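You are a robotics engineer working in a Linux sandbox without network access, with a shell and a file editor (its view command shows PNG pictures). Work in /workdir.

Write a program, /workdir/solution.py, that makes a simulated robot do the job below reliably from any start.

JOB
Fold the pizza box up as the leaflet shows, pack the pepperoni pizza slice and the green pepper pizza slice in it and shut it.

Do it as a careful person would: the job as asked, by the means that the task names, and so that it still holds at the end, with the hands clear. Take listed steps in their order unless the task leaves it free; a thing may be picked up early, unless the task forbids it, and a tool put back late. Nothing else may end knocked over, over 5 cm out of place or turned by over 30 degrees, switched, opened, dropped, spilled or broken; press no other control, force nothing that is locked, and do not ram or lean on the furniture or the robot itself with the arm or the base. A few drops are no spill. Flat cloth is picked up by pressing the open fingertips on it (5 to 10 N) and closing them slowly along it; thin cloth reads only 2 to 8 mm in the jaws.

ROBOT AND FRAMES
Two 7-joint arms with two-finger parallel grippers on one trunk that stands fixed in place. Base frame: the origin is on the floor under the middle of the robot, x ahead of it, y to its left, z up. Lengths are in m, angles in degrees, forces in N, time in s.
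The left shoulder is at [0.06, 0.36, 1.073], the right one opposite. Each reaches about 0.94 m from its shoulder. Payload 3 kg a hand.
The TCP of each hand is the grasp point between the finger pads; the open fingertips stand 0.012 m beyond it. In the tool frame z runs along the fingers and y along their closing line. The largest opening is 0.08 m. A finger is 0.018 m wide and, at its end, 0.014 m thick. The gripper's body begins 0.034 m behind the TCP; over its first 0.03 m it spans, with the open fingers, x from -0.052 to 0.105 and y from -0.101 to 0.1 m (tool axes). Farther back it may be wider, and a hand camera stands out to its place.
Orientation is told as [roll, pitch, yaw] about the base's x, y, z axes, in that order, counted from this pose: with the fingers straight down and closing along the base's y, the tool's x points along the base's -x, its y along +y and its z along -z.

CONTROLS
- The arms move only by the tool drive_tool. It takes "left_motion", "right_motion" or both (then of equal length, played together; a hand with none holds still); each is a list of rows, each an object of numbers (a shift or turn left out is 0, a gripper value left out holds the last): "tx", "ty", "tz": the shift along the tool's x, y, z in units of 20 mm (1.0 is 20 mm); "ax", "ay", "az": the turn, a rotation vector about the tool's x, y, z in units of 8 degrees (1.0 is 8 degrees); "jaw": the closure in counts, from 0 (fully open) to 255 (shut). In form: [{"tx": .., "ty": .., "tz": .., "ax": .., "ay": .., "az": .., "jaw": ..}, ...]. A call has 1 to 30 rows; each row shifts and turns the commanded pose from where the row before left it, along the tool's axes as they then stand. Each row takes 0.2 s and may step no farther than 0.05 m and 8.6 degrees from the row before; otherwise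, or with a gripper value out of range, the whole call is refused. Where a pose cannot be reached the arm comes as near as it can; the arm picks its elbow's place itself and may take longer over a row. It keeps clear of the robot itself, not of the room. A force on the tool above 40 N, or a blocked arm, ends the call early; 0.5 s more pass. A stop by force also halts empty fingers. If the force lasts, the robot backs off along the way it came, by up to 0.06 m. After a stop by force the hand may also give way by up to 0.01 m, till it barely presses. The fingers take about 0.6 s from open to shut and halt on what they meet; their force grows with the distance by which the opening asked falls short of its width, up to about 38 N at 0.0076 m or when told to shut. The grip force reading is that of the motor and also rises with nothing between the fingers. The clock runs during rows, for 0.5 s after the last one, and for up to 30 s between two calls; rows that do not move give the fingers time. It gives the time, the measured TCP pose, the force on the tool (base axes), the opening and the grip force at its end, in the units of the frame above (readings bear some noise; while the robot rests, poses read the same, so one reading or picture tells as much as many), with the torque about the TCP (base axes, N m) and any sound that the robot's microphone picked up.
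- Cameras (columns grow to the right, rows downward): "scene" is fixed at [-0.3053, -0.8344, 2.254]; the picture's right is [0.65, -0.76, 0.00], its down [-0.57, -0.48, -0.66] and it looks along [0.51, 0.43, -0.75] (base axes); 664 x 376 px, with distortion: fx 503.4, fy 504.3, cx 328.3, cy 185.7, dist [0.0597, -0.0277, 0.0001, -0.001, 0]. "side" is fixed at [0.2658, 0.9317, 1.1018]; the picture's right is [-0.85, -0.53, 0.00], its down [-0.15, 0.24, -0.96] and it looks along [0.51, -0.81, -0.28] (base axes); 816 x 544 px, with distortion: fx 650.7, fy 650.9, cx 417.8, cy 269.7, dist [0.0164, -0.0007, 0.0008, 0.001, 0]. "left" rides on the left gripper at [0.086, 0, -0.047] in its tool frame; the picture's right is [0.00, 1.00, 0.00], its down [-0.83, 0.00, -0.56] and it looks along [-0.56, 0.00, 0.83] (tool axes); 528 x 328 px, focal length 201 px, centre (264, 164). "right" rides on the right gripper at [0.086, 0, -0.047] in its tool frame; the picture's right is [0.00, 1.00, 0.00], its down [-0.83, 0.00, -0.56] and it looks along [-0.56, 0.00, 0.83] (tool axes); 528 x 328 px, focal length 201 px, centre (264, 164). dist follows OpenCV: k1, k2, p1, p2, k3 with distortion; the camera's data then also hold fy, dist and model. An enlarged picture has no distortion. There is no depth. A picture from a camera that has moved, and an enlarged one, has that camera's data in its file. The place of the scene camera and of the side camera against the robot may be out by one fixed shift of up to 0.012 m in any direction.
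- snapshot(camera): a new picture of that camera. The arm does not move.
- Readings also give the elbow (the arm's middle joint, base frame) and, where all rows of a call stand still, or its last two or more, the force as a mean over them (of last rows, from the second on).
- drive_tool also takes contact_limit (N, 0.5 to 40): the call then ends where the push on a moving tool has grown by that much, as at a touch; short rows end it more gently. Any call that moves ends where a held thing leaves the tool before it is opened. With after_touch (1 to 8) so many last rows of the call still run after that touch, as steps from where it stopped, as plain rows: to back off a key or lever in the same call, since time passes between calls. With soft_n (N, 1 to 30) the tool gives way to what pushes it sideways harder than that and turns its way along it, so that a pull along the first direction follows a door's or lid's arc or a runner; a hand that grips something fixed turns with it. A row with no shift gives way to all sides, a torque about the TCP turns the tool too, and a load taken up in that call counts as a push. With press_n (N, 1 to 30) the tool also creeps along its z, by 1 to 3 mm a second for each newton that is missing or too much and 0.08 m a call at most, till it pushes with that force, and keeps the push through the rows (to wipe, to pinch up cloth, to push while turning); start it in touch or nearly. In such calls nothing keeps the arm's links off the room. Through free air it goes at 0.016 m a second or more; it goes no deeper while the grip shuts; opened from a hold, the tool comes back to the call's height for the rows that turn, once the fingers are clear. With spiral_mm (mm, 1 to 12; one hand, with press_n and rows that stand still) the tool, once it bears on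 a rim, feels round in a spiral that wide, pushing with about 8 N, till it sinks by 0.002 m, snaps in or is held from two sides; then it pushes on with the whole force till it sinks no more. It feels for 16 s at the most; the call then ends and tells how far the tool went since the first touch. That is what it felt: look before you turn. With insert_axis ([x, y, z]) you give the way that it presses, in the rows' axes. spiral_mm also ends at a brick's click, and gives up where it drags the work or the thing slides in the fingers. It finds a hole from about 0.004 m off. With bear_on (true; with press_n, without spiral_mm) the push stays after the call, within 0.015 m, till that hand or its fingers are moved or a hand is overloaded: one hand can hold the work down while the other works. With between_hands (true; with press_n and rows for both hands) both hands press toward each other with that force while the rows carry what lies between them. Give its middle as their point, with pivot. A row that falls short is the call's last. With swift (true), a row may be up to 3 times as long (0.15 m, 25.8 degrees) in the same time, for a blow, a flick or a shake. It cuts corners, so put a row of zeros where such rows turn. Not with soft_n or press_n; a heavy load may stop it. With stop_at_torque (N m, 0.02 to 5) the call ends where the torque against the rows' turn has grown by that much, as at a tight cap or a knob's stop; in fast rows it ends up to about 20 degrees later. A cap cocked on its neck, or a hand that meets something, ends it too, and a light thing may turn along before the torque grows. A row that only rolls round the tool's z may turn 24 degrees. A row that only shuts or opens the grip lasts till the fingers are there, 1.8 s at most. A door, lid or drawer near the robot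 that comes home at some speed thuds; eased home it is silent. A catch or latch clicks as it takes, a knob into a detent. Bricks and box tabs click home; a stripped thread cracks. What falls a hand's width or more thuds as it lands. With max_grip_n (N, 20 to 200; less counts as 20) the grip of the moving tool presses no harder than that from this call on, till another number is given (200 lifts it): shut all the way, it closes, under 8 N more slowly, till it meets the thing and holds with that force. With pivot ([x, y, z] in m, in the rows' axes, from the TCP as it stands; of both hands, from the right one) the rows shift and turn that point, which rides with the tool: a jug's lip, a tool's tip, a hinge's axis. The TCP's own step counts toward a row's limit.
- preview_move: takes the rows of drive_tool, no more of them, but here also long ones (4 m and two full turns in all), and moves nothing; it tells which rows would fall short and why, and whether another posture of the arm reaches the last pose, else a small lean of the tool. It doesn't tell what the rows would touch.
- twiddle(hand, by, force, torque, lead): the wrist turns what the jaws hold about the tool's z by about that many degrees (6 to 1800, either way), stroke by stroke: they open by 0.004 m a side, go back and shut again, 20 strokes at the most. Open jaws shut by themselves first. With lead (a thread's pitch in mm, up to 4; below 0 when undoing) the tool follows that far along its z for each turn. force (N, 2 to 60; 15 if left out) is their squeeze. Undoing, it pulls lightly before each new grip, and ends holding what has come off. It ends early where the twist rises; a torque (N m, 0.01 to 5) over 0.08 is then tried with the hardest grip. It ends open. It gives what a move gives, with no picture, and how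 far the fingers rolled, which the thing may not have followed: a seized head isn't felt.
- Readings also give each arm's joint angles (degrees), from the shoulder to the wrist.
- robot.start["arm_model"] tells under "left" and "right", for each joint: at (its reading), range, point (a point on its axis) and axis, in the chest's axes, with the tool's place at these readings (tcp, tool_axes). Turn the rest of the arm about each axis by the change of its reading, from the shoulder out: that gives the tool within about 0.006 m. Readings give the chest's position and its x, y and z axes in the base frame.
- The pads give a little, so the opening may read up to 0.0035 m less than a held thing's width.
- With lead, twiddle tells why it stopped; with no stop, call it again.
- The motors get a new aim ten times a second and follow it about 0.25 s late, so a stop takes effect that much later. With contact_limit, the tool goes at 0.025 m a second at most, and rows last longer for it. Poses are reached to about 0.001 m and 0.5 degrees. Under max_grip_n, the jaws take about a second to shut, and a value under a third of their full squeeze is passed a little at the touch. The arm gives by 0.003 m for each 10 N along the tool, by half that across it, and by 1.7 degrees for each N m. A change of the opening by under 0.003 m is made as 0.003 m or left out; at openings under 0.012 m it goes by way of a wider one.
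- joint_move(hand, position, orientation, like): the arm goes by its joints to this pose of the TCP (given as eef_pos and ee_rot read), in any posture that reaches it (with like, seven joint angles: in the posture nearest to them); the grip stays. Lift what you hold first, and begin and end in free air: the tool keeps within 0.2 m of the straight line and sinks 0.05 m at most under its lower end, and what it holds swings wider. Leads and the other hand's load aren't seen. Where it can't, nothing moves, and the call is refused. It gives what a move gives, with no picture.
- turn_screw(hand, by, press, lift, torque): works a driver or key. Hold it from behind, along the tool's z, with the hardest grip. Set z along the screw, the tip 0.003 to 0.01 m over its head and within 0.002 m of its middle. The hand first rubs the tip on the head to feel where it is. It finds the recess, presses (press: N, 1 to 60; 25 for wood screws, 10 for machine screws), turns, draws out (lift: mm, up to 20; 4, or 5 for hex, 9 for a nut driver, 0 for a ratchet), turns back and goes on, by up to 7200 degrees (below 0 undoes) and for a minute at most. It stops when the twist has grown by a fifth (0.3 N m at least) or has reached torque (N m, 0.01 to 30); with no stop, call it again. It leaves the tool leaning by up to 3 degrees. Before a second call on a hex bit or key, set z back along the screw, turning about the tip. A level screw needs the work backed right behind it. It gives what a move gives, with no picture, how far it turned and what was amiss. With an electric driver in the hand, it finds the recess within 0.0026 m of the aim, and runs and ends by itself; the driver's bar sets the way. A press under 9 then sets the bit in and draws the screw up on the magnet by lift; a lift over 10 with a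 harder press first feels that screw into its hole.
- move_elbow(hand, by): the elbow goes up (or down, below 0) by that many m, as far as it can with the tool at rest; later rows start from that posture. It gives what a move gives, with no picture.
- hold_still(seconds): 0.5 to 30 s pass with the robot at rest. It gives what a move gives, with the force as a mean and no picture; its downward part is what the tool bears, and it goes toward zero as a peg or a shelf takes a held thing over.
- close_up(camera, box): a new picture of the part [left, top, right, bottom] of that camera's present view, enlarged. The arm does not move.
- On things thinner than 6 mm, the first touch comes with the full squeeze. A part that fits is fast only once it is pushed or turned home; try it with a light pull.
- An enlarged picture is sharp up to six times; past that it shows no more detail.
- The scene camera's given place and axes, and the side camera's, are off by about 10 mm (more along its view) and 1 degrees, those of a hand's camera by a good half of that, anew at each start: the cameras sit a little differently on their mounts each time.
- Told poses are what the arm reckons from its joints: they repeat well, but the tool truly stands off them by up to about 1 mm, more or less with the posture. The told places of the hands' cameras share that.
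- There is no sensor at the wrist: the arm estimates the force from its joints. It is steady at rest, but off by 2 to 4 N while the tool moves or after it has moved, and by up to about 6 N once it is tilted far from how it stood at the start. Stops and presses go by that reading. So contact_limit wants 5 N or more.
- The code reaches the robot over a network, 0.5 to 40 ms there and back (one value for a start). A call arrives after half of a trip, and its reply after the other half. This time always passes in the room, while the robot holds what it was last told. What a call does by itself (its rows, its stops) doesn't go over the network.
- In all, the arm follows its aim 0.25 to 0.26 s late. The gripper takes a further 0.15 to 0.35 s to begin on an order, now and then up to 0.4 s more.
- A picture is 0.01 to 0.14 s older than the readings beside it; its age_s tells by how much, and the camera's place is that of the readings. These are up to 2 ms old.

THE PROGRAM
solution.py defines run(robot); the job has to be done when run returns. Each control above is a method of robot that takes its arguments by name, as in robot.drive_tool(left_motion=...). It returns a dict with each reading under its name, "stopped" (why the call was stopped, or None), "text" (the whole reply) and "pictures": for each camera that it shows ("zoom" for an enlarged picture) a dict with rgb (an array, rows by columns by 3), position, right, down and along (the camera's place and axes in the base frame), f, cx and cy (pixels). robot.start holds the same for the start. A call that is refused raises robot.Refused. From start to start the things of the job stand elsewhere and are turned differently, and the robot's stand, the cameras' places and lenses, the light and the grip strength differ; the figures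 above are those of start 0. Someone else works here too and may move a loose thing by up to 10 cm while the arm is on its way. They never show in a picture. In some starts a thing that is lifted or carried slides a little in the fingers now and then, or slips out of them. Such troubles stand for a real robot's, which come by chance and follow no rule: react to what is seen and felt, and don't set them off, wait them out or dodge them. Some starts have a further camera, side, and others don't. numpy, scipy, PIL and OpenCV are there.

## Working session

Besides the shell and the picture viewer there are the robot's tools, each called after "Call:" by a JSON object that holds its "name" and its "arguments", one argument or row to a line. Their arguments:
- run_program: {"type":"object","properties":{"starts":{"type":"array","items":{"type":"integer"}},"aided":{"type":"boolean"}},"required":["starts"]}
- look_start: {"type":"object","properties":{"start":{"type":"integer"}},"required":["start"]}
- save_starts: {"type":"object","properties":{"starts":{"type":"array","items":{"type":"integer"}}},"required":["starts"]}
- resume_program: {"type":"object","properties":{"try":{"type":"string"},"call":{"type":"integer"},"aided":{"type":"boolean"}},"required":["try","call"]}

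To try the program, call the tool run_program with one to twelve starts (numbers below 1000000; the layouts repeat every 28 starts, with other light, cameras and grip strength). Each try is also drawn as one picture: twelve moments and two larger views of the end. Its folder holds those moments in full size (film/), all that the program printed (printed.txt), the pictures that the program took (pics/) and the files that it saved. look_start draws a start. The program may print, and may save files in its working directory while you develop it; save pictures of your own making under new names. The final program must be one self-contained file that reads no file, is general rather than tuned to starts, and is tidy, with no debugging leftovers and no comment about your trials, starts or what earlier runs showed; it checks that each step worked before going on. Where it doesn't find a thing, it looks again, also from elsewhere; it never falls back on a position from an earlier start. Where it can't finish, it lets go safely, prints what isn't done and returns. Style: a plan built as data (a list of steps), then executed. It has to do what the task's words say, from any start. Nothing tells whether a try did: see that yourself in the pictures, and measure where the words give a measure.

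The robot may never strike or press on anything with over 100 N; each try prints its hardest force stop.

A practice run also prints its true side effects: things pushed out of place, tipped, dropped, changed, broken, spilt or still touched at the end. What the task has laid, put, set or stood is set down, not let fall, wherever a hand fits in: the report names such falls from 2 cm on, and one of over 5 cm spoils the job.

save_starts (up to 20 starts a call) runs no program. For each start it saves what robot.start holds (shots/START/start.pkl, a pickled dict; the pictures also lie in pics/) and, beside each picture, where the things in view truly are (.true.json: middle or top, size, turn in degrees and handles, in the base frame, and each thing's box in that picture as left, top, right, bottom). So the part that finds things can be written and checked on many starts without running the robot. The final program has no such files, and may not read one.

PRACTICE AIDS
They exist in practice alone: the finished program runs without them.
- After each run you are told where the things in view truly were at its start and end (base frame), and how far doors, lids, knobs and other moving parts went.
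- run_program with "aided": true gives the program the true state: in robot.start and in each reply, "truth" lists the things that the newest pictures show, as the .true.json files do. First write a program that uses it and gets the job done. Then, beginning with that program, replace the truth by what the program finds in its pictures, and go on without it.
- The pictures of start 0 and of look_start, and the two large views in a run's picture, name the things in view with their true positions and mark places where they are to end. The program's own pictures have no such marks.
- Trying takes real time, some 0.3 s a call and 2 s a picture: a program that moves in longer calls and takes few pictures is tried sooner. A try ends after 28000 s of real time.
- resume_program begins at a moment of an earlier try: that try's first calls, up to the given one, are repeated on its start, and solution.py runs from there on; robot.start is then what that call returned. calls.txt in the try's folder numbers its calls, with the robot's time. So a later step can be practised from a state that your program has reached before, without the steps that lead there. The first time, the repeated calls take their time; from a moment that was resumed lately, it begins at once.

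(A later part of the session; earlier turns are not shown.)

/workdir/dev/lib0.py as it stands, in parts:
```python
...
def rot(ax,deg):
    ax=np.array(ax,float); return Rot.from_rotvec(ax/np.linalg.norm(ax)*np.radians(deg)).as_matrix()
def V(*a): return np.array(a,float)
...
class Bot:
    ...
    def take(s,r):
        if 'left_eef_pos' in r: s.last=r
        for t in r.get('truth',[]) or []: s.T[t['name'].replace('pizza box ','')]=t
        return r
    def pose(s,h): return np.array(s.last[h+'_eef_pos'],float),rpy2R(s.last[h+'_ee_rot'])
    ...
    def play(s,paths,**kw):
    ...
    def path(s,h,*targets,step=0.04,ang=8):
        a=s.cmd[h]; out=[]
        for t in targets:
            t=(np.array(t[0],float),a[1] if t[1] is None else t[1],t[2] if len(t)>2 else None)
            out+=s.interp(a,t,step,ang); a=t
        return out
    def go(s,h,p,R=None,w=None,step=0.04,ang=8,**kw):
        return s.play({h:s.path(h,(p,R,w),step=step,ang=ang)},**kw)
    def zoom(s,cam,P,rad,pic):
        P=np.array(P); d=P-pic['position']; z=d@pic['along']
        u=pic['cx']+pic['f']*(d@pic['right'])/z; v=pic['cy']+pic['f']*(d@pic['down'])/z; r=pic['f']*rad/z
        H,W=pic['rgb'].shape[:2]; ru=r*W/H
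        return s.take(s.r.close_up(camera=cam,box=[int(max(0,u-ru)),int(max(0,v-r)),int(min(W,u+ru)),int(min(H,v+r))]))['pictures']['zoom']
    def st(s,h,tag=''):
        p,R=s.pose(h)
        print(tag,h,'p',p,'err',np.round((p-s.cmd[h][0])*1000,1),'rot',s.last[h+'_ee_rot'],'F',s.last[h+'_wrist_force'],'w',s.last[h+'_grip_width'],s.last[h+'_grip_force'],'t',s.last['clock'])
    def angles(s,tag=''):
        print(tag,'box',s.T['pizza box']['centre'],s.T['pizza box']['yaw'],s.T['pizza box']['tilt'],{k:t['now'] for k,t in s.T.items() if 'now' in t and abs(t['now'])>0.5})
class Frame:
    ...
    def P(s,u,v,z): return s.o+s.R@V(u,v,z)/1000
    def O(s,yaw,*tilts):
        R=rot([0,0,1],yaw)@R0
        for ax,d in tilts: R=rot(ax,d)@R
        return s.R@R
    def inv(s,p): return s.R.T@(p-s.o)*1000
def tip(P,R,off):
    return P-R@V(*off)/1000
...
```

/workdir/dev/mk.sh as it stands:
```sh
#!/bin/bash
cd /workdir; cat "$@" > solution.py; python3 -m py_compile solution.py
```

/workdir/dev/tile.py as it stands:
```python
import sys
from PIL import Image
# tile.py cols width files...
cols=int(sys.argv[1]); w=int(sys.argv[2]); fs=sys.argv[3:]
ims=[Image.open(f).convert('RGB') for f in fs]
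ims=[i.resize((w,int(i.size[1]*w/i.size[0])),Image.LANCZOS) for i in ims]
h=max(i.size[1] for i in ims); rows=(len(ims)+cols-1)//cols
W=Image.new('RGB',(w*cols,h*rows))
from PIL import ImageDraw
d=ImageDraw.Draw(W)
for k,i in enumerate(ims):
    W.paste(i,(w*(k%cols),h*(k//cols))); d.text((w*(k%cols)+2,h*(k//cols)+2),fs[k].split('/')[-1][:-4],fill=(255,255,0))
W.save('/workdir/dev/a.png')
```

Call:
{"name": "run_program", "arguments": {
  "starts": [1],
  "aided": true
}}

```text
start 1: the program ran to its end; ended at 34 s after 27 calls; force stops 0; side effects: pizza box is still touched; picture: runs/005_start1/film.png
truly, at the start (base frame, m): pizza box middle [0.642, 0.087, 0.741], turned -3.0 degrees; pepperoni pizza slice middle [0.618, -0.292, 0.761], turned -115.0 degrees; pizza box inside top [0.642, 0.088, 0.743], turned -3.0 degrees; green pepper pizza slice middle [0.759, -0.367, 0.761], turned -120.0 degrees; pizza box left back ear middle [0.532, 0.212, 0.741], turned to 0.0 degrees (shut 90.0, open 0.0); pizza box back wall middle [0.648, 0.207, 0.741], turned to -0.0 degrees (shut 90.0, open 0.0); pizza box left side middle [0.526, 0.092, 0.741], turned to 0.0 degrees (shut 90.0, open 0.0); pizza box left lid wing middle [0.548, 0.331, 0.741], turned to 0.0 degrees (shut 90.0, open 0.0); pizza box lid middle [0.653, 0.323, 0.741], turned to 0.0 degrees (shut 90.0, open 0.0); pizza box right back ear middle [0.763, 0.201, 0.741], turned to 0.0 degrees (shut 90.0, open 0.0); pizza box right side middle [0.757, 0.081, 0.741], turned to 0.0 degrees (shut 90.0, open 0.0); pizza box left front ear middle [0.521, -0.03, 0.741], turned to -0.0 degrees (shut 90.0, open 0.0); serving board middle [0.688, -0.329, 0.746], turned -118.0 degrees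; pizza box front wall middle [0.636, -0.034, 0.741], turned to -0.0 degrees (shut 90.0, open 0.0); pizza box wall top middle [0.635, -0.061, 0.741], turned to -0.0 degrees (shut 90.0, open 0.0); pizza box right lid wing middle [0.759, 0.321, 0.741], turned to 0.0 degrees (shut 90.0, open 0.0)
truly, at the end (base frame, m): pizza box middle [0.646, 0.089, 0.741], turned -3.0 degrees; pepperoni pizza slice middle [0.618, -0.292, 0.761], turned -115.0 degrees; pizza box inside top [0.646, 0.09, 0.743], turned -3.0 degrees; green pepper pizza slice middle [0.759, -0.367, 0.761], turned -120.0 degrees; pizza box left side middle [0.53, 0.096, 0.742], turned to 0.1 degrees (shut 90.0, open 0.0); pizza box front wall middle [0.638, -0.032, 0.741], turned to 0.0 degrees (shut 90.0, open 0.0); pizza box left back ear middle [0.538, 0.216, 0.742], turned to 0.1 degrees (shut 90.0, open 0.0); pizza box wall top middle [0.637, -0.059, 0.742], turned to -0.0 degrees (shut 90.0, open 0.0); pizza box right side middle [0.761, 0.082, 0.742], turned to 0.1 degrees (shut 90.0, open 0.0); pizza box inner wall middle [0.635, -0.086, 0.742], turned to -0.0 degrees (shut 90.0, open 0.0); pizza box right front ear middle [0.754, -0.041, 0.742], turned to 0.0 degrees (shut 90.0, open 0.0); pizza box left front ear middle [0.523, -0.026, 0.742], turned to 0.0 degrees (shut 90.0, open 0.0); pizza box back wall middle [0.653, 0.209, 0.742], turned to 0.1 degrees (shut 90.0, open 0.0); pizza box left lid wing middle [0.555, 0.334, 0.742], turned to 0.0 degrees (shut 90.0, open 0.0); pizza box right back ear middle [0.768, 0.202, 0.742], turned to 0.1 degrees (shut 90.0, open 0.0); pizza box lid middle [0.66, 0.325, 0.742], turned to -0.1 degrees (shut 90.0, open 0.0)
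truly, parts that move: pizza box left back ear turns from 90 (shut) to 0 (open) degrees: 0 at the start, 0 to 0.1 on the way, 0.1 at the end; pizza box back wall turns from 90 (shut) to 0 (open) degrees: -0 at the start, -0 to 0.1 on the way, 0.1 at the end; pizza box left side turns from 90 (shut) to 0 (open) degrees: 0 at the start, 0 to 0.1 on the way, 0.1 at the end; pizza box left lid wing turns from 90 (shut) to 0 (open) degrees: 0 at the start, 0 to 0 on the way, 0 at the end; pizza box lid turns from 90 (shut) to 0 (open) degrees: 0 at the start, -0.1 to 0 on the way, -0.1 at the end; pizza box right back ear turns from 90 (shut) to 0 (open) degrees: 0 at the start, 0 to 0.1 on the way, 0.1 at the end; pizza box right side turns from 90 (shut) to 0 (open) degrees: 0 at the start, 0 to 0.1 on the way, 0.1 at the end; pizza box left front ear turns from 90 (shut) to 0 (open) degrees: -0 at the start, -0 to -0 on the way, 0 at the end
7.0, 15.9, 20.6, -76.2]
right_elbow: [0.342, -0.2591, 1.2041]
right joints allow a turn about the tool's z of: [220.0, -170.0]
chest position: [-0.0004, -0.0001, 1.073]
chest axes: [[1.0, 0.0, 0.0004], [0.0, 1.0, 0.0001], [-0.0004, -0.0001, 1.0]]
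 left p [0.5405 0.1516 0.7641] err [ 0.2 -0.8  0.6] rot [-4.9, -0.2, -93.0] F [-0.1, 0.2, 1.8] w 0.08 0.1 t 9.5
STOP stopped in row 1 (left hand): the force on the tool changed by as much as was asked; the commanded pose now lies on the row's line, as far along as the tool got
touch left p [0.5404 0.1513 0.7589] err [0. 0. 0.] rot [-4.6, -0.3, -93.0] F [-0.9, 0.4, 2.3] w 0.08 0.1 t 10.6
tip [-145.74619805   58.89298507   10.14673042]
 left p [0.5403 0.1514 0.759 ] err [-0.1  0.1  0.1] rot [-4.6, -0.3, -93.0] F [-0.2, 0.1, 2.1] w 0.08 0.0 t 11.7
 left p [0.5409 0.1514 0.7566] err [ 0.6 -1.   7.8] rot [-3.3, -0.4, -93.0] F [-7.1, 0.7, 19.8] w 0.0784 0.1 t 12.4
-141 left p [0.543  0.1515 0.7565] err [-2.3 -0.7  7.7] rot [-3.3, -0.3, -93.0] F [-16.8, 2.0, 23.6] w 0.076 0.1 t 13.1
-140 left p [0.5433 0.1515 0.7566] err [-3.  -0.6  7.8] rot [-3.5, -0.2, -93.0] F [-16.5, 2.7, 22.2] w 0.076 0.0 t 13.8
-139 left p [0.5441 0.1517 0.7566] err [-3.2 -0.4  7.8] rot [-3.4, -0.3, -93.0] F [-17.6, 1.9, 24.1] w 0.0757 0.0 t 14.5
-138 left p [0.5455 0.1517 0.7567] err [-2.8 -0.3  7.9] rot [-3.5, -0.3, -93.0] F [-17.9, 3.0, 23.8] w 0.0757 0.0 t 15.2
 box [0.645, 0.088, 0.741] -3.0 0 {}
5 left p [0.5459 0.1517 0.7572] err [-2.5 -0.3  4.4] rot [-4.0, -0.2, -93.0] F [-14.2, 1.2, 14.4] w 0.0764 0.0 t 16.4
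 box [0.646, 0.088, 0.741] -3.0 0 {}
10 left p [0.5475 0.1519 0.7581] err [-1.5 -0.1  1.3] rot [-4.5, -0.2, -93.1] F [-7.3, -0.1, 6.2] w 0.0784 0.0 t 17.5
 box [0.646, 0.088, 0.741] -3.0 0 {}
20 left p [0.5512 0.1526 0.7646] err [ 0.1  0.7 -0.1] rot [-4.8, -0.3, -93.0] F [0.1, 0.2, -0.2] w 0.08 0.1 t 19.1
 box [0.646, 0.088, 0.741] -3.0 0 {}
30 left p [0.5558 0.152  0.7715] err [ 1.3  0.3 -0.5] rot [-4.8, -0.3, -93.0] F [1.3, -1.2, -0.8] w 0.08 0.2 t 20.6
 box [0.646, 0.088, 0.741] -3.0 0 {}
45 left p [0.5619 0.1516 0.7813] err [ 0.   0.3 -0.3] rot [-4.8, -0.3, -93.0] F [0.0, -0.3, -0.2] w 0.08 0.1 t 22.6
 box [0.646, 0.088, 0.741] -3.0 0 {}
 left p [0.5266 0.1538 0.7832] err [ 0.3  0.7 -0.3] rot [-4.7, -0.3, -93.0] F [1.6, -0.6, 0.5] w 0.08 0.0 t 23.9
 box [0.646, 0.089, 0.741] -3.0 0 {}
 box [0.646, 0.089, 0.741] -3.0 0 {}
 right p [0.6427 0.0401 0.7567] err [2.2 0.2 0. ] rot [-0.5, -25.0, 87.2] F [3.6, -3.0, 13.9] w 0.0 16.7 t 23.9
```

```bash
cd /workdir; sed -i 's/(W,5)/(W,-5)/' dev/e2.py; sed -i 's/; print(r\[.text.\]\[-400:\])//' dev/e2.py; cat >> dev/lib0.py <<'E'
_log=open('log.txt','w')
_print=print
def print(*a,**k):
    _print(*a,**k,file=_log); _log.flush()
np.set_printoptions(suppress=True,linewidth=200,precision=4)
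E
dev/mk.sh dev/lib0.py dev/e2.py
cat > dev/last.sh <<'E'
#!/bin/bash
ls -d /workdir/runs/* | tail -1
E
chmod +x dev/last.sh
```

```text
(no output)
```

Call:
{"name": "run_program", "arguments": {
  "starts": [1],
  "aided": true
}}

```text
start 1: the program ran to its end; ended at 35 s after 27 calls; force stops 0; side effects: pizza box is still touched; picture: runs/006_start1/film.png
truly, at the start (base frame, m): pizza box middle [0.642, 0.087, 0.741], turned -3.0 degrees; pepperoni pizza slice middle [0.618, -0.292, 0.761], turned -115.0 degrees; pizza box inside top [0.642, 0.088, 0.743], turned -3.0 degrees; green pepper pizza slice middle [0.759, -0.367, 0.761], turned -120.0 degrees; pizza box left back ear middle [0.532, 0.212, 0.741], turned to 0.0 degrees (shut 90.0, open 0.0); pizza box back wall middle [0.648, 0.207, 0.741], turned to -0.0 degrees (shut 90.0, open 0.0); pizza box left side middle [0.526, 0.092, 0.741], turned to 0.0 degrees (shut 90.0, open 0.0); pizza box left lid wing middle [0.548, 0.331, 0.741], turned to 0.0 degrees (shut 90.0, open 0.0); pizza box lid middle [0.653, 0.323, 0.741], turned to 0.0 degrees (shut 90.0, open 0.0); pizza box right back ear middle [0.763, 0.201, 0.741], turned to 0.0 degrees (shut 90.0, open 0.0); pizza box right side middle [0.757, 0.081, 0.741], turned to 0.0 degrees (shut 90.0, open 0.0); pizza box left front ear middle [0.521, -0.03, 0.741], turned to -0.0 degrees (shut 90.0, open 0.0); serving board middle [0.688, -0.329, 0.746], turned -118.0 degrees; pizza box front wall middle [0.636, -0.034, 0.741], turned to -0.0 degrees (shut 90.0, open 0.0); pizza box wall top middle [0.635, -0.061, 0.741], turned to -0.0 degrees (shut 90.0, open 0.0); pizza box right lid wing middle [0.759, 0.321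, 0.741], turned to 0.0 degrees (shut 90.0, open 0.0)
truly, at the end (base frame, m): pizza box middle [0.644, 0.09, 0.741], turned -3.0 degrees; pepperoni pizza slice middle [0.618, -0.292, 0.761], turned -115.0 degrees; pizza box inside top [0.645, 0.092, 0.743], turned -3.0 degrees; green pepper pizza slice middle [0.759, -0.367, 0.761], turned -120.0 degrees; pizza box front wall middle [0.639, -0.031, 0.742], turned to 0.0 degrees (shut 90.0, open 0.0); pizza box left side middle [0.529, 0.095, 0.742], turned to 0.7 degrees (shut 90.0, open 0.0); pizza box left back ear middle [0.535, 0.215, 0.742], turned to 0.0 degrees (shut 90.0, open 0.0); pizza box wall top middle [0.637, -0.058, 0.742], turned to -0.0 degrees (shut 90.0, open 0.0); pizza box right side middle [0.76, 0.084, 0.742], turned to 0.0 degrees (shut 90.0, open 0.0); pizza box inner wall middle [0.636, -0.085, 0.742], turned to -0.0 degrees (shut 90.0, open 0.0); pizza box right front ear middle [0.754, -0.038, 0.742], turned to 0.0 degrees (shut 90.0, open 0.0); pizza box left front ear middle [0.523, -0.027, 0.742], turned to 0.0 degrees (shut 90.0, open 0.0); pizza box back wall middle [0.65, 0.21, 0.741], turned to 0.0 degrees (shut 90.0, open 0.0); pizza box left lid wing middle [0.55, 0.334, 0.742], turned to 0.0 degrees (shut 90.0, open 0.0); pizza box right back ear middle [0.765, 0.204, 0.742], turned to 0.0 degrees (shut 90.0, open 0.0); pizza box lid middle [0.656, 0.326, 0.741], turned to -0.0 degrees (shut 90.0, open 0.0)
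truly, parts that move: pizza box left back ear turns from 90 (shut) to 0 (open) degrees: 0 at the start, 0 to 0 on the way, 0 at the end; pizza box back wall turns from 90 (shut) to 0 (open) degrees: -0 at the start, -0 to -0 on the way, 0 at the end; pizza box left side turns from 90 (shut) to 0 (open) degrees: 0 at the start, 0 to 0.7 on the way, 0.7 at the end; pizza box left lid wing turns from 90 (shut) to 0 (open) degrees: 0 at the start, 0 to 0 on the way, 0 at the end; pizza box lid turns from 90 (shut) to 0 (open) degrees: 0 at the start, 0 to 0 on the way, -0 at the end; pizza box right back ear turns from 90 (shut) to 0 (open) degrees: 0 at the start, 0 to 0 on the way, 0 at the end; pizza box right side turns from 90 (shut) to 0 (open) degrees: 0 at the start, 0 to 0 on the way, 0 at the end; pizza box left front ear turns from 90 (shut) to 0 (open) degrees: -0 at the start, -0 to -0 on the way, 0 at the end
```

```bash
cd /workdir; d=$(dev/last.sh); cat $d/log.txt; python3 dev/tile.py 3 450 $(ls $d/pics/*zoom.png | sed -n '1p;3p;4p;5p;6p;7p')
```

```text
 left p [0.5522 0.2924 0.9401] err [-0.2  0.4  0.1] rot [5.2, 0.0, -93.1] F [0.2, -1.1, -0.4] w 0.08 0.0 t 2.9
 right p [0.6385 0.0382 0.8908] err [-1.2  0.9  0.8] rot [0.0, -24.9, 87.0] F [0.7, 0.1, -1.1] w 0.0 16.3 t 2.9
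STOP stopped in row 1 (right hand): the force on the tool changed by as much as was asked; the commanded pose now lies on the row's line, as far along as the tool got
touch right p [0.6389 0.0371 0.7571] err [0. 0. 0.] rot [-0.1, -25.0, 87.1] F [1.3, 0.4, 0.1] w 0.0 16.8 t 5.6
press right p [0.6408 0.0405 0.7566] err [ 1.9  3.4 -0.5] rot [-0.4, -25.0, 87.2] F [-1.0, -3.2, 13.9] w 0.0 16.7 t 7.7
 left p [0.538  0.1528 0.7712] err [-0.2  0.3  0.8] rot [5.2, 0.1, -92.8] F [-0.7, 0.2, 1.4] w 0.08 0.1 t 9.4
STOP stopped in row 1 (left hand): the force on the tool changed by as much as was asked; the commanded pose now lies on the row's line, as far along as the tool got
touch left p [0.5372 0.1531 0.7565] err [0. 0. 0.] rot [5.1, 0.0, -92.9] F [-0.7, 1.1, 2.5] w 0.08 0.1 t 10.8
tip [-146.9745   60.5033    0.9917]
 left p [0.5383 0.1527 0.7564] err [ 1.1 -0.4 -0.1] rot [5.2, 0.0, -92.9] F [-1.0, 0.4, -0.1] w 0.08 0.0 t 11.8
 left p [0.5391 0.1523 0.7565] err [ 0.9 -0.2  0.8] rot [5.0, 0.0, -92.9] F [-1.1, 0.7, 2.8] w 0.08 0.0 t 12.6
-141 left p [0.5446 0.1521 0.7562] err [ 1.4 -0.2  0.5] rot [5.0, 0.0, -92.8] F [-0.4, -1.2, 1.3] w 0.08 0.2 t 13.3
-140 left p [0.5447 0.1522 0.7561] err [ 0.5 -0.   0.4] rot [4.9, 0.0, -92.8] F [-1.4, -2.3, 1.5] w 0.08 0.0 t 14.0
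-139 left p [0.5451 0.152  0.7563] err [-0.1 -0.2  0.6] rot [4.9, 0.0, -92.8] F [-2.0, -0.6, 1.9] w 0.08 0.1 t 14.7
-138 left p [0.5459 0.1517 0.7563] err [-0.3 -0.4  0.6] rot [4.8, 0.0, -92.9] F [-3.7, -1.7, 2.0] w 0.08 0.0 t 15.4
 box [0.644, 0.089, 0.741] -3.0 0 {}
5 left p [0.5474 0.1522 0.7596] err [ 1.1  0.1 -0.2] rot [5.2, 0.0, -92.8] F [-0.5, -1.1, -1.5] w 0.08 0.0 t 16.6
 box [0.644, 0.09, 0.741] -3.0 0 {'left side': 0.7}
10 left p [0.548  0.1518 0.7637] err [ 1.1 -0.3 -0.1] rot [5.2, 0.0, -92.9] F [-0.2, -1.6, -1.0] w 0.08 0.1 t 17.9
 box [0.644, 0.09, 0.741] -3.0 0 {'left side': 0.7}
20 left p [0.5499 0.1522 0.7707] err [ 0.9  0.2 -0.9] rot [5.2, 0.0, -92.9] F [0.2, -0.9, -0.6] w 0.08 0.1 t 19.4
 box [0.644, 0.09, 0.741] -3.0 0 {'left side': 0.7}
30 left p [0.5537 0.1512 0.7782] err [ 1.3 -0.6 -0.8] rot [5.2, 0.0, -92.9] F [0.9, -0.6, -0.5] w 0.08 0.1 t 20.9
 box [0.644, 0.09, 0.741] -3.0 0 {'left side': 0.7}
45 left p [0.561  0.1509 0.7886] err [ 1.2 -0.6 -0. ] rot [5.2, 0.0, -92.8] F [-0.3, 0.2, 0.6] w 0.08 0.1 t 22.9
 box [0.644, 0.09, 0.741] -3.0 0 {'left side': 0.7}
 left p [0.5261 0.1534 0.7902] err [ 1.9  0.1 -0.2] rot [5.3, 0.0, -92.9] F [0.5, -0.3, 0.2] w 0.08 0.1 t 24.2
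 box [0.644, 0.09, 0.741] -3.0 0 {'left side': 0.7}
 box [0.644, 0.09, 0.741] -3.0 0 {'left side': 0.7}
 right p [0.641  0.0409 0.7566] err [0.2 0.4 0. ] rot [-0.5, -25.1, 87.2] F [-0.6, -2.7, 14.8] w 0.0 17.2 t 24.2
```

View /workdir/dev/a.png

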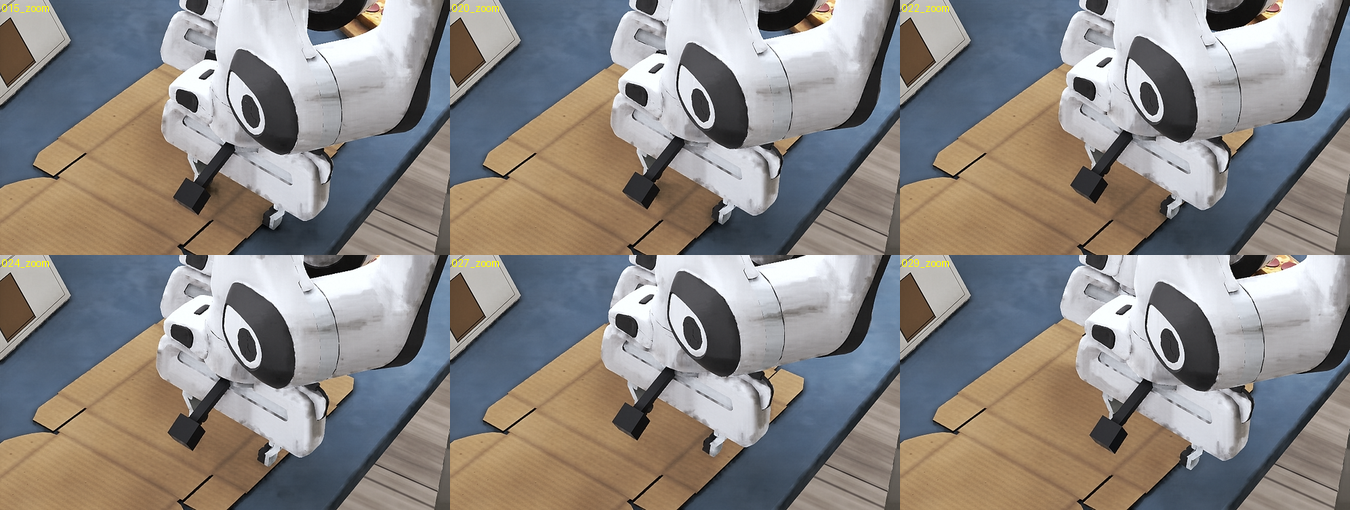

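```bash
cd /workdir; cat >> dev/lib0.py <<'E'
def trueframe(b):
    # least squares from pivots that ride on the base
    M={'pizza box':(0,0),'right side':(91.5,0),'left side':(-91.5,0),'front wall':(0,-96.5),'back wall':(0,96.5)}
    A=[];Q=[]
    for k,m in M.items():
        if k in b.T: A.append(np.array(m)/1000);Q.append(b.T[k].get('pivot',b.T[k]['centre'])[:2])
    A=np.array(A);Q=np.array(Q);a=A-A.mean(0);q=Q-Q.mean(0)
    th=np.arctan2((a[:,0]*q[:,1]-a[:,1]*q[:,0]).sum(),(a*q).sum())
    c=Q.mean(0)-rot(Z,np.degrees(th))[:2,:2]@A.mean(0)
    return Frame(c,np.degrees(th))
E
cat > dev/e2.py <<'E'
def run(robot):
    b=Bot(robot); sc=robot.start['pictures']['scene']
    B=Frame((0.6422,0.0872),-2.9)
    Rl=B.O(-90,(W,-5))
    Rr=B.O(90,(U,25))
    b.play({'left':b.path('left',(B.P(-100,200,200),Rl,0.08)),'right':b.path('right',(B.P(0,-50,150),Rr,0.0))})
    robot.close_up(camera='left',box=[90,200,250,300])
    robot.close_up(camera='right',box=[184,170,344,270])
    b.go('right',B.P(0,-50,25))
    b.go('right',B.P(0,-50,5),contact_limit=6); b.st('right','touch')
    b.go('right',b.cmd['right'][0]-V(0,0,0.007)); b.st('right','press')
    def look(tag):
        b.zoom('scene',B.P(-50,0,30),0.15,sc); b.angles(tag)
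    for name,Rl,off,w,pen in [('pad',B.O(-90,(W,-5)),(0,-40,12),0.08,4),('pad',B.O(-90,(W,-10)),(0,-40,12),0.08,5),('pad',B.O(-90,(W,-20)),(0,-40,12),0.08,5)]:
        look(name); B=trueframe(b)
        b.go('left',tip(B.P(-150,60,50),Rl,off),Rl,w)
        b.go('left',tip(B.P(-150,60,10),Rl,off))
        b.go('left',tip(B.P(-150,60,-5),Rl,off),contact_limit=6)
        p,R=b.pose('left'); z0=B.inv(p+R@V(*off)/1000)[2]; print('z0',z0)
        z0-=0.3
        b.go('left',tip(B.P(-139.5+pen,60,z0),Rl,off),step=0.003); b.st('left')
        L=48-pen
        for th in (3,10,20,45):
            t=np.radians(th)
            b.go('left',tip(B.P(-91.5-L*np.cos(t),60,z0+L*np.sin(t)),Rl,off),step=0.002); b.st('left',th)
            look(th)
        b.go('left',tip(B.P(-160,60,35),Rl,off),step=0.01); b.st('left')
        look('rel')
        if b.T['left side']['now']>3: break
    robot.hold_still(seconds=10)
    look('later'); b.st('right')
E
dev/mk.sh dev/lib0.py dev/e2.py
```

```text
(no output)
```

Call:
{"name": "run_program", "arguments": {
  "starts": [1],
  "aided": true
}}

```text
start 1: the program ran to its end; ended at 53 s after 53 calls; force stops 1, the hardest at 40 N; side effects: pizza box is still touched; picture: runs/007_start1/film.png
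truly, at the start (base frame, m): pizza box middle [0.642, 0.087, 0.741], turned -3.0 degrees; pepperoni pizza slice middle [0.618, -0.292, 0.761], turned -115.0 degrees; pizza box inside top [0.642, 0.088, 0.743], turned -3.0 degrees; green pepper pizza slice middle [0.759, -0.367, 0.761], turned -120.0 degrees; pizza box left back ear middle [0.532, 0.212, 0.741], turned to 0.0 degrees (shut 90.0, open 0.0); pizza box back wall middle [0.648, 0.207, 0.741], turned to -0.0 degrees (shut 90.0, open 0.0); pizza box left side middle [0.526, 0.092, 0.741], turned to 0.0 degrees (shut 90.0, open 0.0); pizza box left lid wing middle [0.548, 0.331, 0.741], turned to 0.0 degrees (shut 90.0, open 0.0); pizza box lid middle [0.653, 0.323, 0.741], turned to 0.0 degrees (shut 90.0, open 0.0); pizza box right back ear middle [0.763, 0.201, 0.741], turned to 0.0 degrees (shut 90.0, open 0.0); pizza box right side middle [0.757, 0.081, 0.741], turned to 0.0 degrees (shut 90.0, open 0.0); pizza box left front ear middle [0.521, -0.03, 0.741], turned to -0.0 degrees (shut 90.0, open 0.0); serving board middle [0.688, -0.329, 0.746], turned -118.0 degrees; pizza box front wall middle [0.636, -0.034, 0.741], turned to -0.0 degrees (shut 90.0, open 0.0); pizza box wall top middle [0.635, -0.061, 0.741], turned to -0.0 degrees (shut 90.0, open 0.0); pizza box right lid wing middle [0.759, 0.321, 0.741], turned to 0.0 degrees (shut 90.0, open 0.0)
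truly, at the end (base frame, m): pizza box middle [0.653, 0.087, 0.741], turned -4.0 degrees; pepperoni pizza slice middle [0.618, -0.292, 0.761], turned -115.0 degrees; pizza box inside top [0.653, 0.089, 0.743], turned -4.0 degrees; green pepper pizza slice middle [0.759, -0.367, 0.761], turned -120.0 degrees; pizza box front wall middle [0.645, -0.033, 0.742], turned to 0.0 degrees (shut 90.0, open 0.0); pizza box left back ear middle [0.546, 0.215, 0.742], turned to 0.0 degrees (shut 90.0, open 0.0); pizza box left side middle [0.537, 0.095, 0.742], turned to 0.1 degrees (shut 90.0, open 0.0); pizza box wall top middle [0.643, -0.061, 0.742], turned to -0.0 degrees (shut 90.0, open 0.0); pizza box inner wall middle [0.641, -0.088, 0.742], turned to -0.0 degrees (shut 90.0, open 0.0); pizza box left front ear middle [0.529, -0.027, 0.742], turned to 0.0 degrees (shut 90.0, open 0.0); pizza box right side middle [0.768, 0.079, 0.742], turned to 0.0 degrees (shut 90.0, open 0.0); pizza box right front ear middle [0.76, -0.043, 0.742], turned to 0.0 degrees (shut 90.0, open 0.0); pizza box back wall middle [0.661, 0.208, 0.741], turned to 0.0 degrees (shut 90.0, open 0.0); pizza box left lid wing middle [0.563, 0.333, 0.742], turned to 0.0 degrees (shut 90.0, open 0.0); pizza box right back ear middle [0.776, 0.199, 0.742], turned to 0.0 degrees (shut 90.0, open 0.0); pizza box lid middle [0.669, 0.323, 0.741], turned to -0.0 degrees (shut 90.0, open 0.0)
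truly, parts that move: pizza box left back ear turns from 90 (shut) to 0 (open) degrees: 0 at the start, 0 to 0 on the way, 0 at the end; pizza box back wall turns from 90 (shut) to 0 (open) degrees: -0 at the start, -0 to -0 on the way, 0 at the end; pizza box left side turns from 90 (shut) to 0 (open) degrees: 0 at the start, 0 to 0.1 on the way, 0.1 at the end; pizza box left lid wing turns from 90 (shut) to 0 (open) degrees: 0 at the start, 0 to 0 on the way, 0 at the end; pizza box lid turns from 90 (shut) to 0 (open) degrees: 0 at the start, 0 to 0 on the way, -0 at the end; pizza box right back ear turns from 90 (shut) to 0 (open) degrees: 0 at the start, 0 to 0 on the way, 0 at the end; pizza box right side turns from 90 (shut) to 0 (open) degrees: 0 at the start, 0 to 0 on the way, 0 at the end; pizza box left front ear turns from 90 (shut) to 0 (open) degrees: -0 at the start, -0 to -0 on the way, 0 at the end
```

```bash
cd /workdir; d=$(dev/last.sh); cat $d/log.txt; python3 dev/tile.py 2 528 $(ls $d/pics/*zoom.png | sed -n '1p;2p;6p;7p')
```

```text
STOP stopped in row 1 (right hand): the force on the tool passed its limit at 40 N (the readings are from after the stop); the commanded pose is now the measured one
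touch right p [0.6387 0.0374 0.7571] err [0. 0. 0.] rot [-0.1, -25.0, 87.1] F [1.0, 0.1, 0.4] w 0.0 17.2 t 5.4
press right p [0.639  0.0375 0.7569] err [0.3 0.1 6.8] rot [-0.3, -25.1, 87.2] F [-3.8, -2.0, 13.0] w 0.0 0.1 t 6.1
pad box [0.642, 0.087, 0.741] -3.0 0 {}
STOP stopped in row 1 (left hand): the force on the tool changed by as much as was asked; the commanded pose now lies on the row's line, as far along as the tool got
z0 0.7917353404131022
 left p [0.5485 0.1506 0.7566] err [-0.2 -0.4  0.7] rot [5.1, 0.0, -92.9] F [-1.0, 0.0, 0.1] w 0.08 0.0 t 11.4
3 left p [0.5486 0.1507 0.758 ] err [-0.1 -0.3 -0.2] rot [5.2, 0.0, -92.9] F [-0.2, -0.4, -0.4] w 0.08 0.0 t 12.3
3 box [0.646, 0.087, 0.741] -3.0 0 {}
10 left p [0.5489 0.1502 0.7638] err [-0.4 -0.8  0.2] rot [5.1, 0.0, -92.9] F [0.7, -1.1, -1.3] w 0.08 0.1 t 13.4
10 box [0.646, 0.087, 0.741] -3.0 0 {}
20 left p [0.5514 0.1506 0.7709] err [ 0.1 -0.3 -0.1] rot [5.2, 0.0, -92.8] F [-0.9, -1.0, -1.5] w 0.08 0.1 t 14.8
20 box [0.646, 0.087, 0.741] -3.0 0 {}
45 left p [0.5622 0.1493 0.7878] err [ 0.7 -1.1  0.8] rot [5.2, 0.0, -92.9] F [-1.3, -0.7, -1.0] w 0.08 0.0 t 17.3
45 box [0.646, 0.087, 0.741] -3.0 0 {}
 left p [0.525  0.1516 0.7909] err [ 0.8 -0.6  0.5] rot [5.2, 0.0, -92.9] F [1.0, 0.0, 0.4] w 0.08 0.1 t 18.7
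rel box [0.647, 0.087, 0.741] -3.0 0 {}
pad box [0.647, 0.087, 0.741] -3.0 0 {}
STOP stopped in row 1 (left hand): the force on the tool changed by as much as was asked; the commanded pose now lies on the row's line, as far along as the tool got
z0 2.2712927966273
 left p [0.5535 0.1527 0.761 ] err [0.4 0.2 0.3] rot [10.0, 0.0, -92.9] F [-1.1, -0.2, 0.7] w 0.08 0.0 t 23.4
3 left p [0.5536 0.1525 0.7624] err [ 0.4  0.  -0.6] rot [10.1, 0.0, -92.9] F [-0.9, -0.4, 0.5] w 0.08 0.1 t 24.4
3 box [0.652, 0.087, 0.741] -4.0 0 {}
10 left p [0.5537 0.1526 0.7682] err [-0.   0.2 -0. ] rot [10.1, 0.0, -92.8] F [-0.1, -0.6, -0.2] w 0.08 0.0 t 25.5
10 box [0.652, 0.087, 0.741] -4.0 0 {}
20 left p [0.5565 0.1525 0.7755] err [0.8 0.2 0.1] rot [10.0, 0.0, -92.8] F [-0.3, -1.7, -0.2] w 0.08 0.2 t 26.8
20 box [0.652, 0.087, 0.741] -4.0 0 {}
45 left p [0.5662 0.1521 0.7916] err [0.5 0.4 0.5] rot [10.1, 0.0, -92.9] F [-0.2, -0.7, 2.1] w 0.08 0.0 t 29.4
45 box [0.652, 0.087, 0.741] -4.0 0 {}
 left p [0.5278 0.1545 0.7939] err [0.2 0.6 0.1] rot [10.1, 0.0, -92.9] F [0.8, -1.2, 0.5] w 0.08 0.1 t 30.7
rel box [0.652, 0.087, 0.741] -4.0 0 {}
pad box [0.652, 0.087, 0.741] -4.0 0 {}
STOP stopped in row 1 (left hand): the force on the tool changed by as much as was asked; the commanded pose now lies on the row's line, as far along as the tool got
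z0 4.759913962737561
 left p [0.5556 0.1537 0.7695] err [-0.  -0.4  0.1] rot [19.9, 0.0, -92.8] F [0.3, -0.4, 0.4] w 0.08 0.2 t 35.4
3 left p [0.5555 0.1536 0.7714] err [-0.2 -0.5 -0.3] rot [20.0, 0.0, -92.8] F [-0.2, -0.3, 0.0] w 0.08 0.2 t 36.3
3 box [0.653, 0.087, 0.741] -4.0 0 {}
10 left p [0.5557 0.1537 0.7766] err [-0.6 -0.3 -0.3] rot [20.0, 0.0, -92.8] F [-0.2, -1.0, -0.5] w 0.08 0.2 t 37.4
10 box [0.653, 0.087, 0.741] -4.0 0 {}
20 left p [0.5587 0.1534 0.784 ] err [ 0.5 -0.5 -0.1] rot [20.0, 0.0, -92.8] F [-0.2, -0.7, -0.3] w 0.08 0.0 t 38.8
20 box [0.653, 0.087, 0.741] -4.0 0 {}
45 left p [0.5684 0.1525 0.7997] err [ 0.2 -0.7 -0.1] rot [20.0, 0.0, -92.8] F [-0.3, -0.1, -0.7] w 0.08 0.0 t 41.3
45 box [0.653, 0.087, 0.741] -4.0 0 {}
 left p [0.5313 0.1558 0.8002] err [ 1.1 -0.   0.2] rot [20.0, 0.0, -92.8] F [-0.9, -1.5, 0.8] w 0.08 0.0 t 42.6
rel box [0.653, 0.087, 0.741] -4.0 0 {}
later box [0.653, 0.087, 0.741] -4.0 0 {}
 right p [0.6391 0.0376 0.7571] err [0.4 0.2 7. ] rot [-0.1, -25.0, 87.1] F [1.5, 1.4, -2.1] w 0.0 0.1 t 42.6
```

View /workdir/dev/a.png

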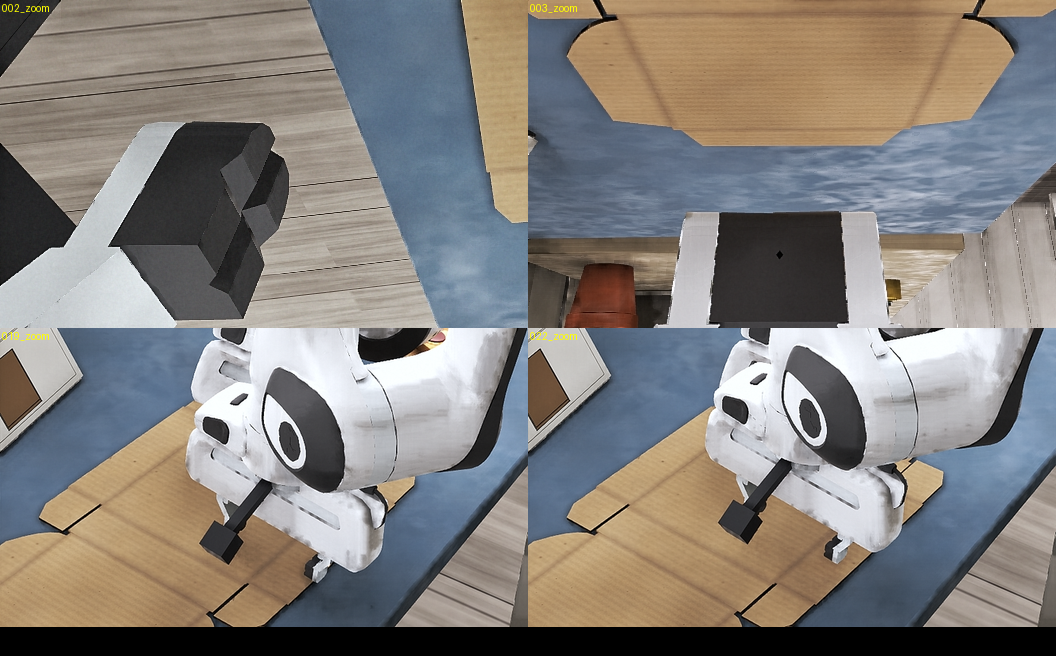

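```bash
cd /workdir; cat > dev/e2.py <<'E'
def run(robot):
    b=Bot(robot); sc=robot.start['pictures']['scene']
    B=Frame((0.6422,0.0872),-2.9)
    Rl=B.O(-90,(W,-5))
    Rr=B.O(90,(U,25))
    b.play({'left':b.path('left',(B.P(-100,200,200),Rl,0.08)),'right':b.path('right',(B.P(0,-50,150),Rr,0.0))})
    b.go('right',B.P(0,-50,25))
    b.go('right',B.P(0,-50,10),step=0.002); b.st('right','press')
    b.play({'right':[b.cmd['right']]*3}); b.st('right','still')
    b.take(robot.hold_still(seconds=2)); b.st('right','hold')
    b.play({'left':[b.cmd['left']]*3}); b.st('right','leftrows')
    b.play({'right':[b.cmd['right']]*3}); b.st('right','still')
    b.play({'right':[b.cmd['right']]*10},press_n=20,bear_on=True); b.st('right','bear')
    def look(tag):
        b.zoom('scene',B.P(-50,0,30),0.15,sc); b.angles(tag)
    for name,Rl,off,w,pen in [('pad',B.O(-90,(W,-3.5)),(0,-40,12),0.08,4),('xface',B.O(-180,(W,-2)),(-9,0,12),0.0,4),('outer',B.O(-90,(W,0)),(0,14,12),0.0,4)]:
        look(name); B=trueframe(b)
        b.go('left',tip(B.P(-150,70,50),Rl,off),Rl,w)
        b.go('left',tip(B.P(-150,70,10),Rl,off))
        b.go('left',tip(B.P(-150,70,-5),Rl,off),contact_limit=6,step=0.002)
        p,R=b.pose('left'); z0=B.inv(p+R@V(*off)/1000)[2]; print('z0',z0)
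        z0-=0.5
        b.go('left',tip(B.P(-139.5+pen,70,z0),Rl,off),step=0.003); b.st('left')
        L=48-pen
        for th in (3,10,20,45):
            t=np.radians(th)
            b.go('left',tip(B.P(-91.5-L*np.cos(t),70,z0+L*np.sin(t)),Rl,off),step=0.002); b.st('left',th)
            look(th)
        b.go('left',tip(B.P(-160,70,35),Rl,off),step=0.01); b.st('right')
        look('rel')
        if b.T['left side']['now']>3: break
    robot.hold_still(seconds=10)
    look('later'); b.st('right')
E
dev/mk.sh dev/lib0.py dev/e2.py
```

```text
(no output)
```

Call:
{"name": "run_program", "arguments": {
  "starts": [1],
  "aided": true
}}

```text
start 1: the program ran to its end; ended at 66 s after 55 calls; force stops 1, the hardest at 40 N; side effects: pizza box is still touched; picture: runs/008_start1/film.png
truly, at the start (base frame, m): pizza box middle [0.642, 0.087, 0.741], turned -3.0 degrees; pepperoni pizza slice middle [0.618, -0.292, 0.761], turned -115.0 degrees; pizza box inside top [0.642, 0.088, 0.743], turned -3.0 degrees; green pepper pizza slice middle [0.759, -0.367, 0.761], turned -120.0 degrees; pizza box left back ear middle [0.532, 0.212, 0.741], turned to 0.0 degrees (shut 90.0, open 0.0); pizza box back wall middle [0.648, 0.207, 0.741], turned to -0.0 degrees (shut 90.0, open 0.0); pizza box left side middle [0.526, 0.092, 0.741], turned to 0.0 degrees (shut 90.0, open 0.0); pizza box left lid wing middle [0.548, 0.331, 0.741], turned to 0.0 degrees (shut 90.0, open 0.0); pizza box lid middle [0.653, 0.323, 0.741], turned to 0.0 degrees (shut 90.0, open 0.0); pizza box right back ear middle [0.763, 0.201, 0.741], turned to 0.0 degrees (shut 90.0, open 0.0); pizza box right side middle [0.757, 0.081, 0.741], turned to 0.0 degrees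 (shut 90.0, open 0.0); pizza box left front ear middle [0.521, -0.03, 0.741], turned to -0.0 degrees (shut 90.0, open 0.0); serving board middle [0.688, -0.329, 0.746], turned -118.0 degrees; pizza box front wall middle [0.636, -0.034, 0.741], turned to -0.0 degrees (shut 90.0, open 0.0); pizza box wall top middle [0.635, -0.061, 0.741], turned to -0.0 degrees (shut 90.0, open 0.0); pizza box right lid wing middle [0.759, 0.321, 0.741], turned to 0.0 degrees (shut 90.0, open 0.0)
truly, at the end (base frame, m): pizza box middle [0.659, 0.086, 0.741], turned -3.0 degrees; pepperoni pizza slice middle [0.618, -0.292, 0.761], turned -115.0 degrees; pizza box inside top [0.659, 0.088, 0.743], turned -3.0 degrees; green pepper pizza slice middle [0.759, -0.367, 0.761], turned -120.0 degrees; pizza box front wall middle [0.652, -0.034, 0.742], turned to 0.0 degrees (shut 90.0, open 0.0); pizza box left back ear middle [0.55, 0.212, 0.742], turned to 0.1 degrees (shut 90.0, open 0.0); pizza box wall top middle [0.651, -0.062, 0.742], turned to -0.0 degrees (shut 90.0, open 0.0); pizza box left side middle [0.543, 0.092, 0.742], turned to 0.0 degrees (shut 90.0, open 0.0); pizza box left front ear middle [0.537, -0.03, 0.742], turned to 0.0 degrees (shut 90.0, open 0.0); pizza box inner wall middle [0.649, -0.089, 0.742], turned to -0.0 degrees (shut 90.0, open 0.0); pizza box right side middle [0.774, 0.08, 0.742], turned to 0.0 degrees (shut 90.0, open 0.0); pizza box right front ear middle [0.768, -0.042, 0.742], turned to 0.0 degrees (shut 90.0, open 0.0); pizza box back wall middle [0.665, 0.207, 0.741], turned to 0.0 degrees (shut 90.0, open 0.0); pizza box left lid wing middle [0.566, 0.331, 0.742], turned to 0.0 degrees (shut 90.0, open 0.0); pizza box right back ear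 middle [0.78, 0.2, 0.742], turned to 0.0 degrees (shut 90.0, open 0.0); pizza box lid middle [0.671, 0.322, 0.741], turned to -0.0 degrees (shut 90.0, open 0.0)
truly, parts that move: pizza box left back ear turns from 90 (shut) to 0 (open) degrees: 0 at the start, 0 to 0.1 on the way, 0.1 at the end; pizza box back wall turns from 90 (shut) to 0 (open) degrees: -0 at the start, -0 to -0 on the way, 0 at the end; pizza box left side turns from 90 (shut) to 0 (open) degrees: 0 at the start, 0 to 0 on the way, 0 at the end; pizza box left lid wing turns from 90 (shut) to 0 (open) degrees: 0 at the start, 0 to 0 on the way, 0 at the end; pizza box lid turns from 90 (shut) to 0 (open) degrees: 0 at the start, 0 to 0 on the way, -0 at the end; pizza box right back ear turns from 90 (shut) to 0 (open) degrees: 0 at the start, 0 to 0 on the way, 0 at the end; pizza box right side turns from 90 (shut) to 0 (open) degrees: 0 at the start, 0 to 0 on the way, 0 at the end; pizza box left front ear turns from 90 (shut) to 0 (open) degrees: -0 at the start, -0 to -0 on the way, 0 at the end
```

```bash
cd /workdir; d=$(dev/last.sh); cat $d/log.txt
```

```text
press right p [0.6393 0.0382 0.7568] err [-0.4  0.9  6.8] rot [-0.3, -25.4, 87.3] F [-1.2, 0.4, 10.2] w 0.0 16.2 t 6.4
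still right p [0.6393 0.0382 0.7568] err [-0.4  0.9  6.8] rot [-0.3, -25.4, 87.3] F [-1.2, 0.4, 10.1] w 0.0 16.3 t 7.5
hold right p [0.6393 0.0382 0.7568] err [-0.4  0.9  6.8] rot [-0.3, -25.4, 87.3] F [-1.2, 0.3, 10.1] w 0.0 16.4 t 10.0
leftrows right p [0.6393 0.0382 0.7568] err [-0.4  0.9  6.8] rot [-0.3, -25.4, 87.3] F [-1.1, 0.5, 10.2] w 0.0 16.6 t 11.2
still right p [0.6393 0.0382 0.7568] err [-0.4  0.9  6.8] rot [-0.3, -25.4, 87.3] F [-1.2, 0.4, 10.2] w 0.0 16.2 t 12.3
STOP stopped in row 2 (right hand): the force on the tool passed its limit at 40 N (the readings are from after the stop); the commanded pose is now the measured one
bear right p [0.6398 0.0383 0.7573] err [0. 0. 0.] rot [-0.2, -25.3, 87.3] F [1.1, 1.1, -1.1] w 0.0 0.2 t 13.1
pad box [0.643, 0.087, 0.741] -3.0 0 {}
STOP stopped in row 7 (left hand): the force on the tool changed by as much as was asked; the commanded pose now lies on the row's line, as far along as the tool got
z0 0.6807922320286597
 left p [0.5489 0.1605 0.7551] err [-0.8 -0.5  0.5] rot [3.4, -0.4, -92.8] F [-2.2, 0.0, 2.7] w 0.08 0.1 t 19.1
3 left p [0.5498 0.1613 0.7566] err [-0.   0.3 -0.3] rot [3.6, -0.4, -92.8] F [0.3, 0.2, 0.4] w 0.08 0.0 t 20.0
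3 box [0.647, 0.087, 0.741] -3.0 0 {}
10 left p [0.55   0.1608 0.7625] err [-0.4 -0.2  0.3] rot [3.6, -0.4, -92.8] F [0.4, 0.3, 0.3] w 0.08 0.0 t 21.2
10 box [0.647, 0.087, 0.741] -3.0 0 {}
20 left p [0.5519 0.1613 0.7693] err [-0.5  0.4 -0.3] rot [3.6, -0.4, -92.8] F [0.1, 0.3, 0.1] w 0.08 0.1 t 22.5
20 box [0.647, 0.087, 0.741] -3.0 0 {}
45 left p [0.5625 0.1603 0.7848] err [-0.1 -0.1 -0.9] rot [3.6, -0.4, -92.8] F [-0.6, 0.2, 0.7] w 0.08 0.1 t 25.1
45 box [0.647, 0.087, 0.741] -3.0 0 {}
 right p [0.6403 0.0384 0.7571] err [ 0.5  0.1 -0.2] rot [-0.2, -25.3, 87.3] F [1.4, 0.9, -1.1] w 0.0 0.4 t 26.4
rel box [0.647, 0.087, 0.741] -3.0 0 {}
xface box [0.647, 0.087, 0.741] -3.0 0 {}
STOP stopped in row 6 (left hand): the force on the tool changed by as much as was asked; the commanded pose now lies on the row's line, as far along as the tool got
z0 2.408219070194395
 left p [0.5238 0.1631 0.7549] err [0.  0.2 0.7] rot [0.1, 1.9, 176.9] F [-1.1, 0.3, 3.8] w 0.0 16.3 t 33.5
3 left p [0.5238 0.1636 0.7558] err [-0.   0.7 -0.7] rot [0.1, 1.9, 176.9] F [0.4, -0.2, 0.3] w 0.0 16.4 t 34.4
3 box [0.655, 0.086, 0.742] -3.0 0 {}
10 left p [0.5246 0.1632 0.7618] err [ 0.1  0.3 -0.1] rot [0.1, 2.0, 176.9] F [0.9, -0.5, 0.4] w 0.0 16.6 t 35.5
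10 box [0.655, 0.086, 0.741] -3.0 0 {}
20 left p [0.5266 0.1636 0.7693] err [0.2 0.8 0. ] rot [0.1, 2.0, 176.9] F [0.4, 0.0, -0.5] w 0.0 16.4 t 36.9
20 box [0.655, 0.086, 0.741] -3.0 0 {}
45 left p [0.5371 0.1622 0.7862] err [ 0.4 -0.1  0.9] rot [0.1, 2.0, 176.9] F [0.3, -0.5, -0.2] w 0.0 15.9 t 39.4
45 box [0.655, 0.086, 0.741] -3.0 0 {}
 right p [0.6403 0.0384 0.7572] err [ 0.5  0.1 -0.1] rot [-0.2, -25.3, 87.3] F [1.9, 1.2, -1.4] w 0.0 0.0 t 40.8
rel box [0.655, 0.086, 0.741] -3.0 0 {}
outer box [0.655, 0.086, 0.741] -3.0 0 {}
STOP stopped in row 8 (left hand): the force on the tool changed by as much as was asked; the commanded pose now lies on the row's line, as far along as the tool got
z0 -0.27547416670559155
 left p [0.5085 0.1643 0.7518] err [-0.5  0.4  0.6] rot [0.0, 0.2, -92.9] F [-3.0, 0.7, 3.7] w 0.0 16.3 t 48.3
3 left p [0.5091 0.1634 0.7537] err [ 0.  -0.5  0.2] rot [0.1, 0.2, -92.9] F [0.7, 0.3, -0.2] w 0.0 16.0 t 49.2
3 box [0.659, 0.086, 0.741] -3.0 0 {}
10 left p [0.5101 0.1641 0.7593] err [0.4 0.3 0.4] rot [0.1, 0.2, -92.9] F [1.0, 0.1, -1.0] w 0.0 16.1 t 50.4
10 box [0.659, 0.086, 0.741] -3.0 0 {}
20 left p [0.5116 0.1635 0.7666] err [-0.1 -0.2  0.3] rot [0.1, 0.2, -92.9] F [1.8, -1.0, -0.4] w 0.0 16.4 t 51.7
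20 box [0.659, 0.086, 0.741] -3.0 0 {}
45 left p [0.5219 0.1628 0.7825] err [ 0.  -0.4  0.2] rot [0.1, 0.2, -92.9] F [1.0, -1.1, 0.1] w 0.0 16.3 t 54.3
45 box [0.659, 0.086, 0.741] -3.0 0 {}
 right p [0.6403 0.0384 0.7572] err [ 0.5  0.1 -0.1] rot [-0.2, -25.3, 87.3] F [0.5, 1.0, -0.4] w 0.0 0.3 t 55.6
rel box [0.659, 0.086, 0.741] -3.0 0 {}
later box [0.659, 0.086, 0.741] -3.0 0 {}
 right p [0.6403 0.0384 0.7572] err [ 0.5  0.1 -0.1] rot [-0.2, -25.3, 87.3] F [0.5, 1.0, -0.4] w 0.0 0.3 t 55.6
```

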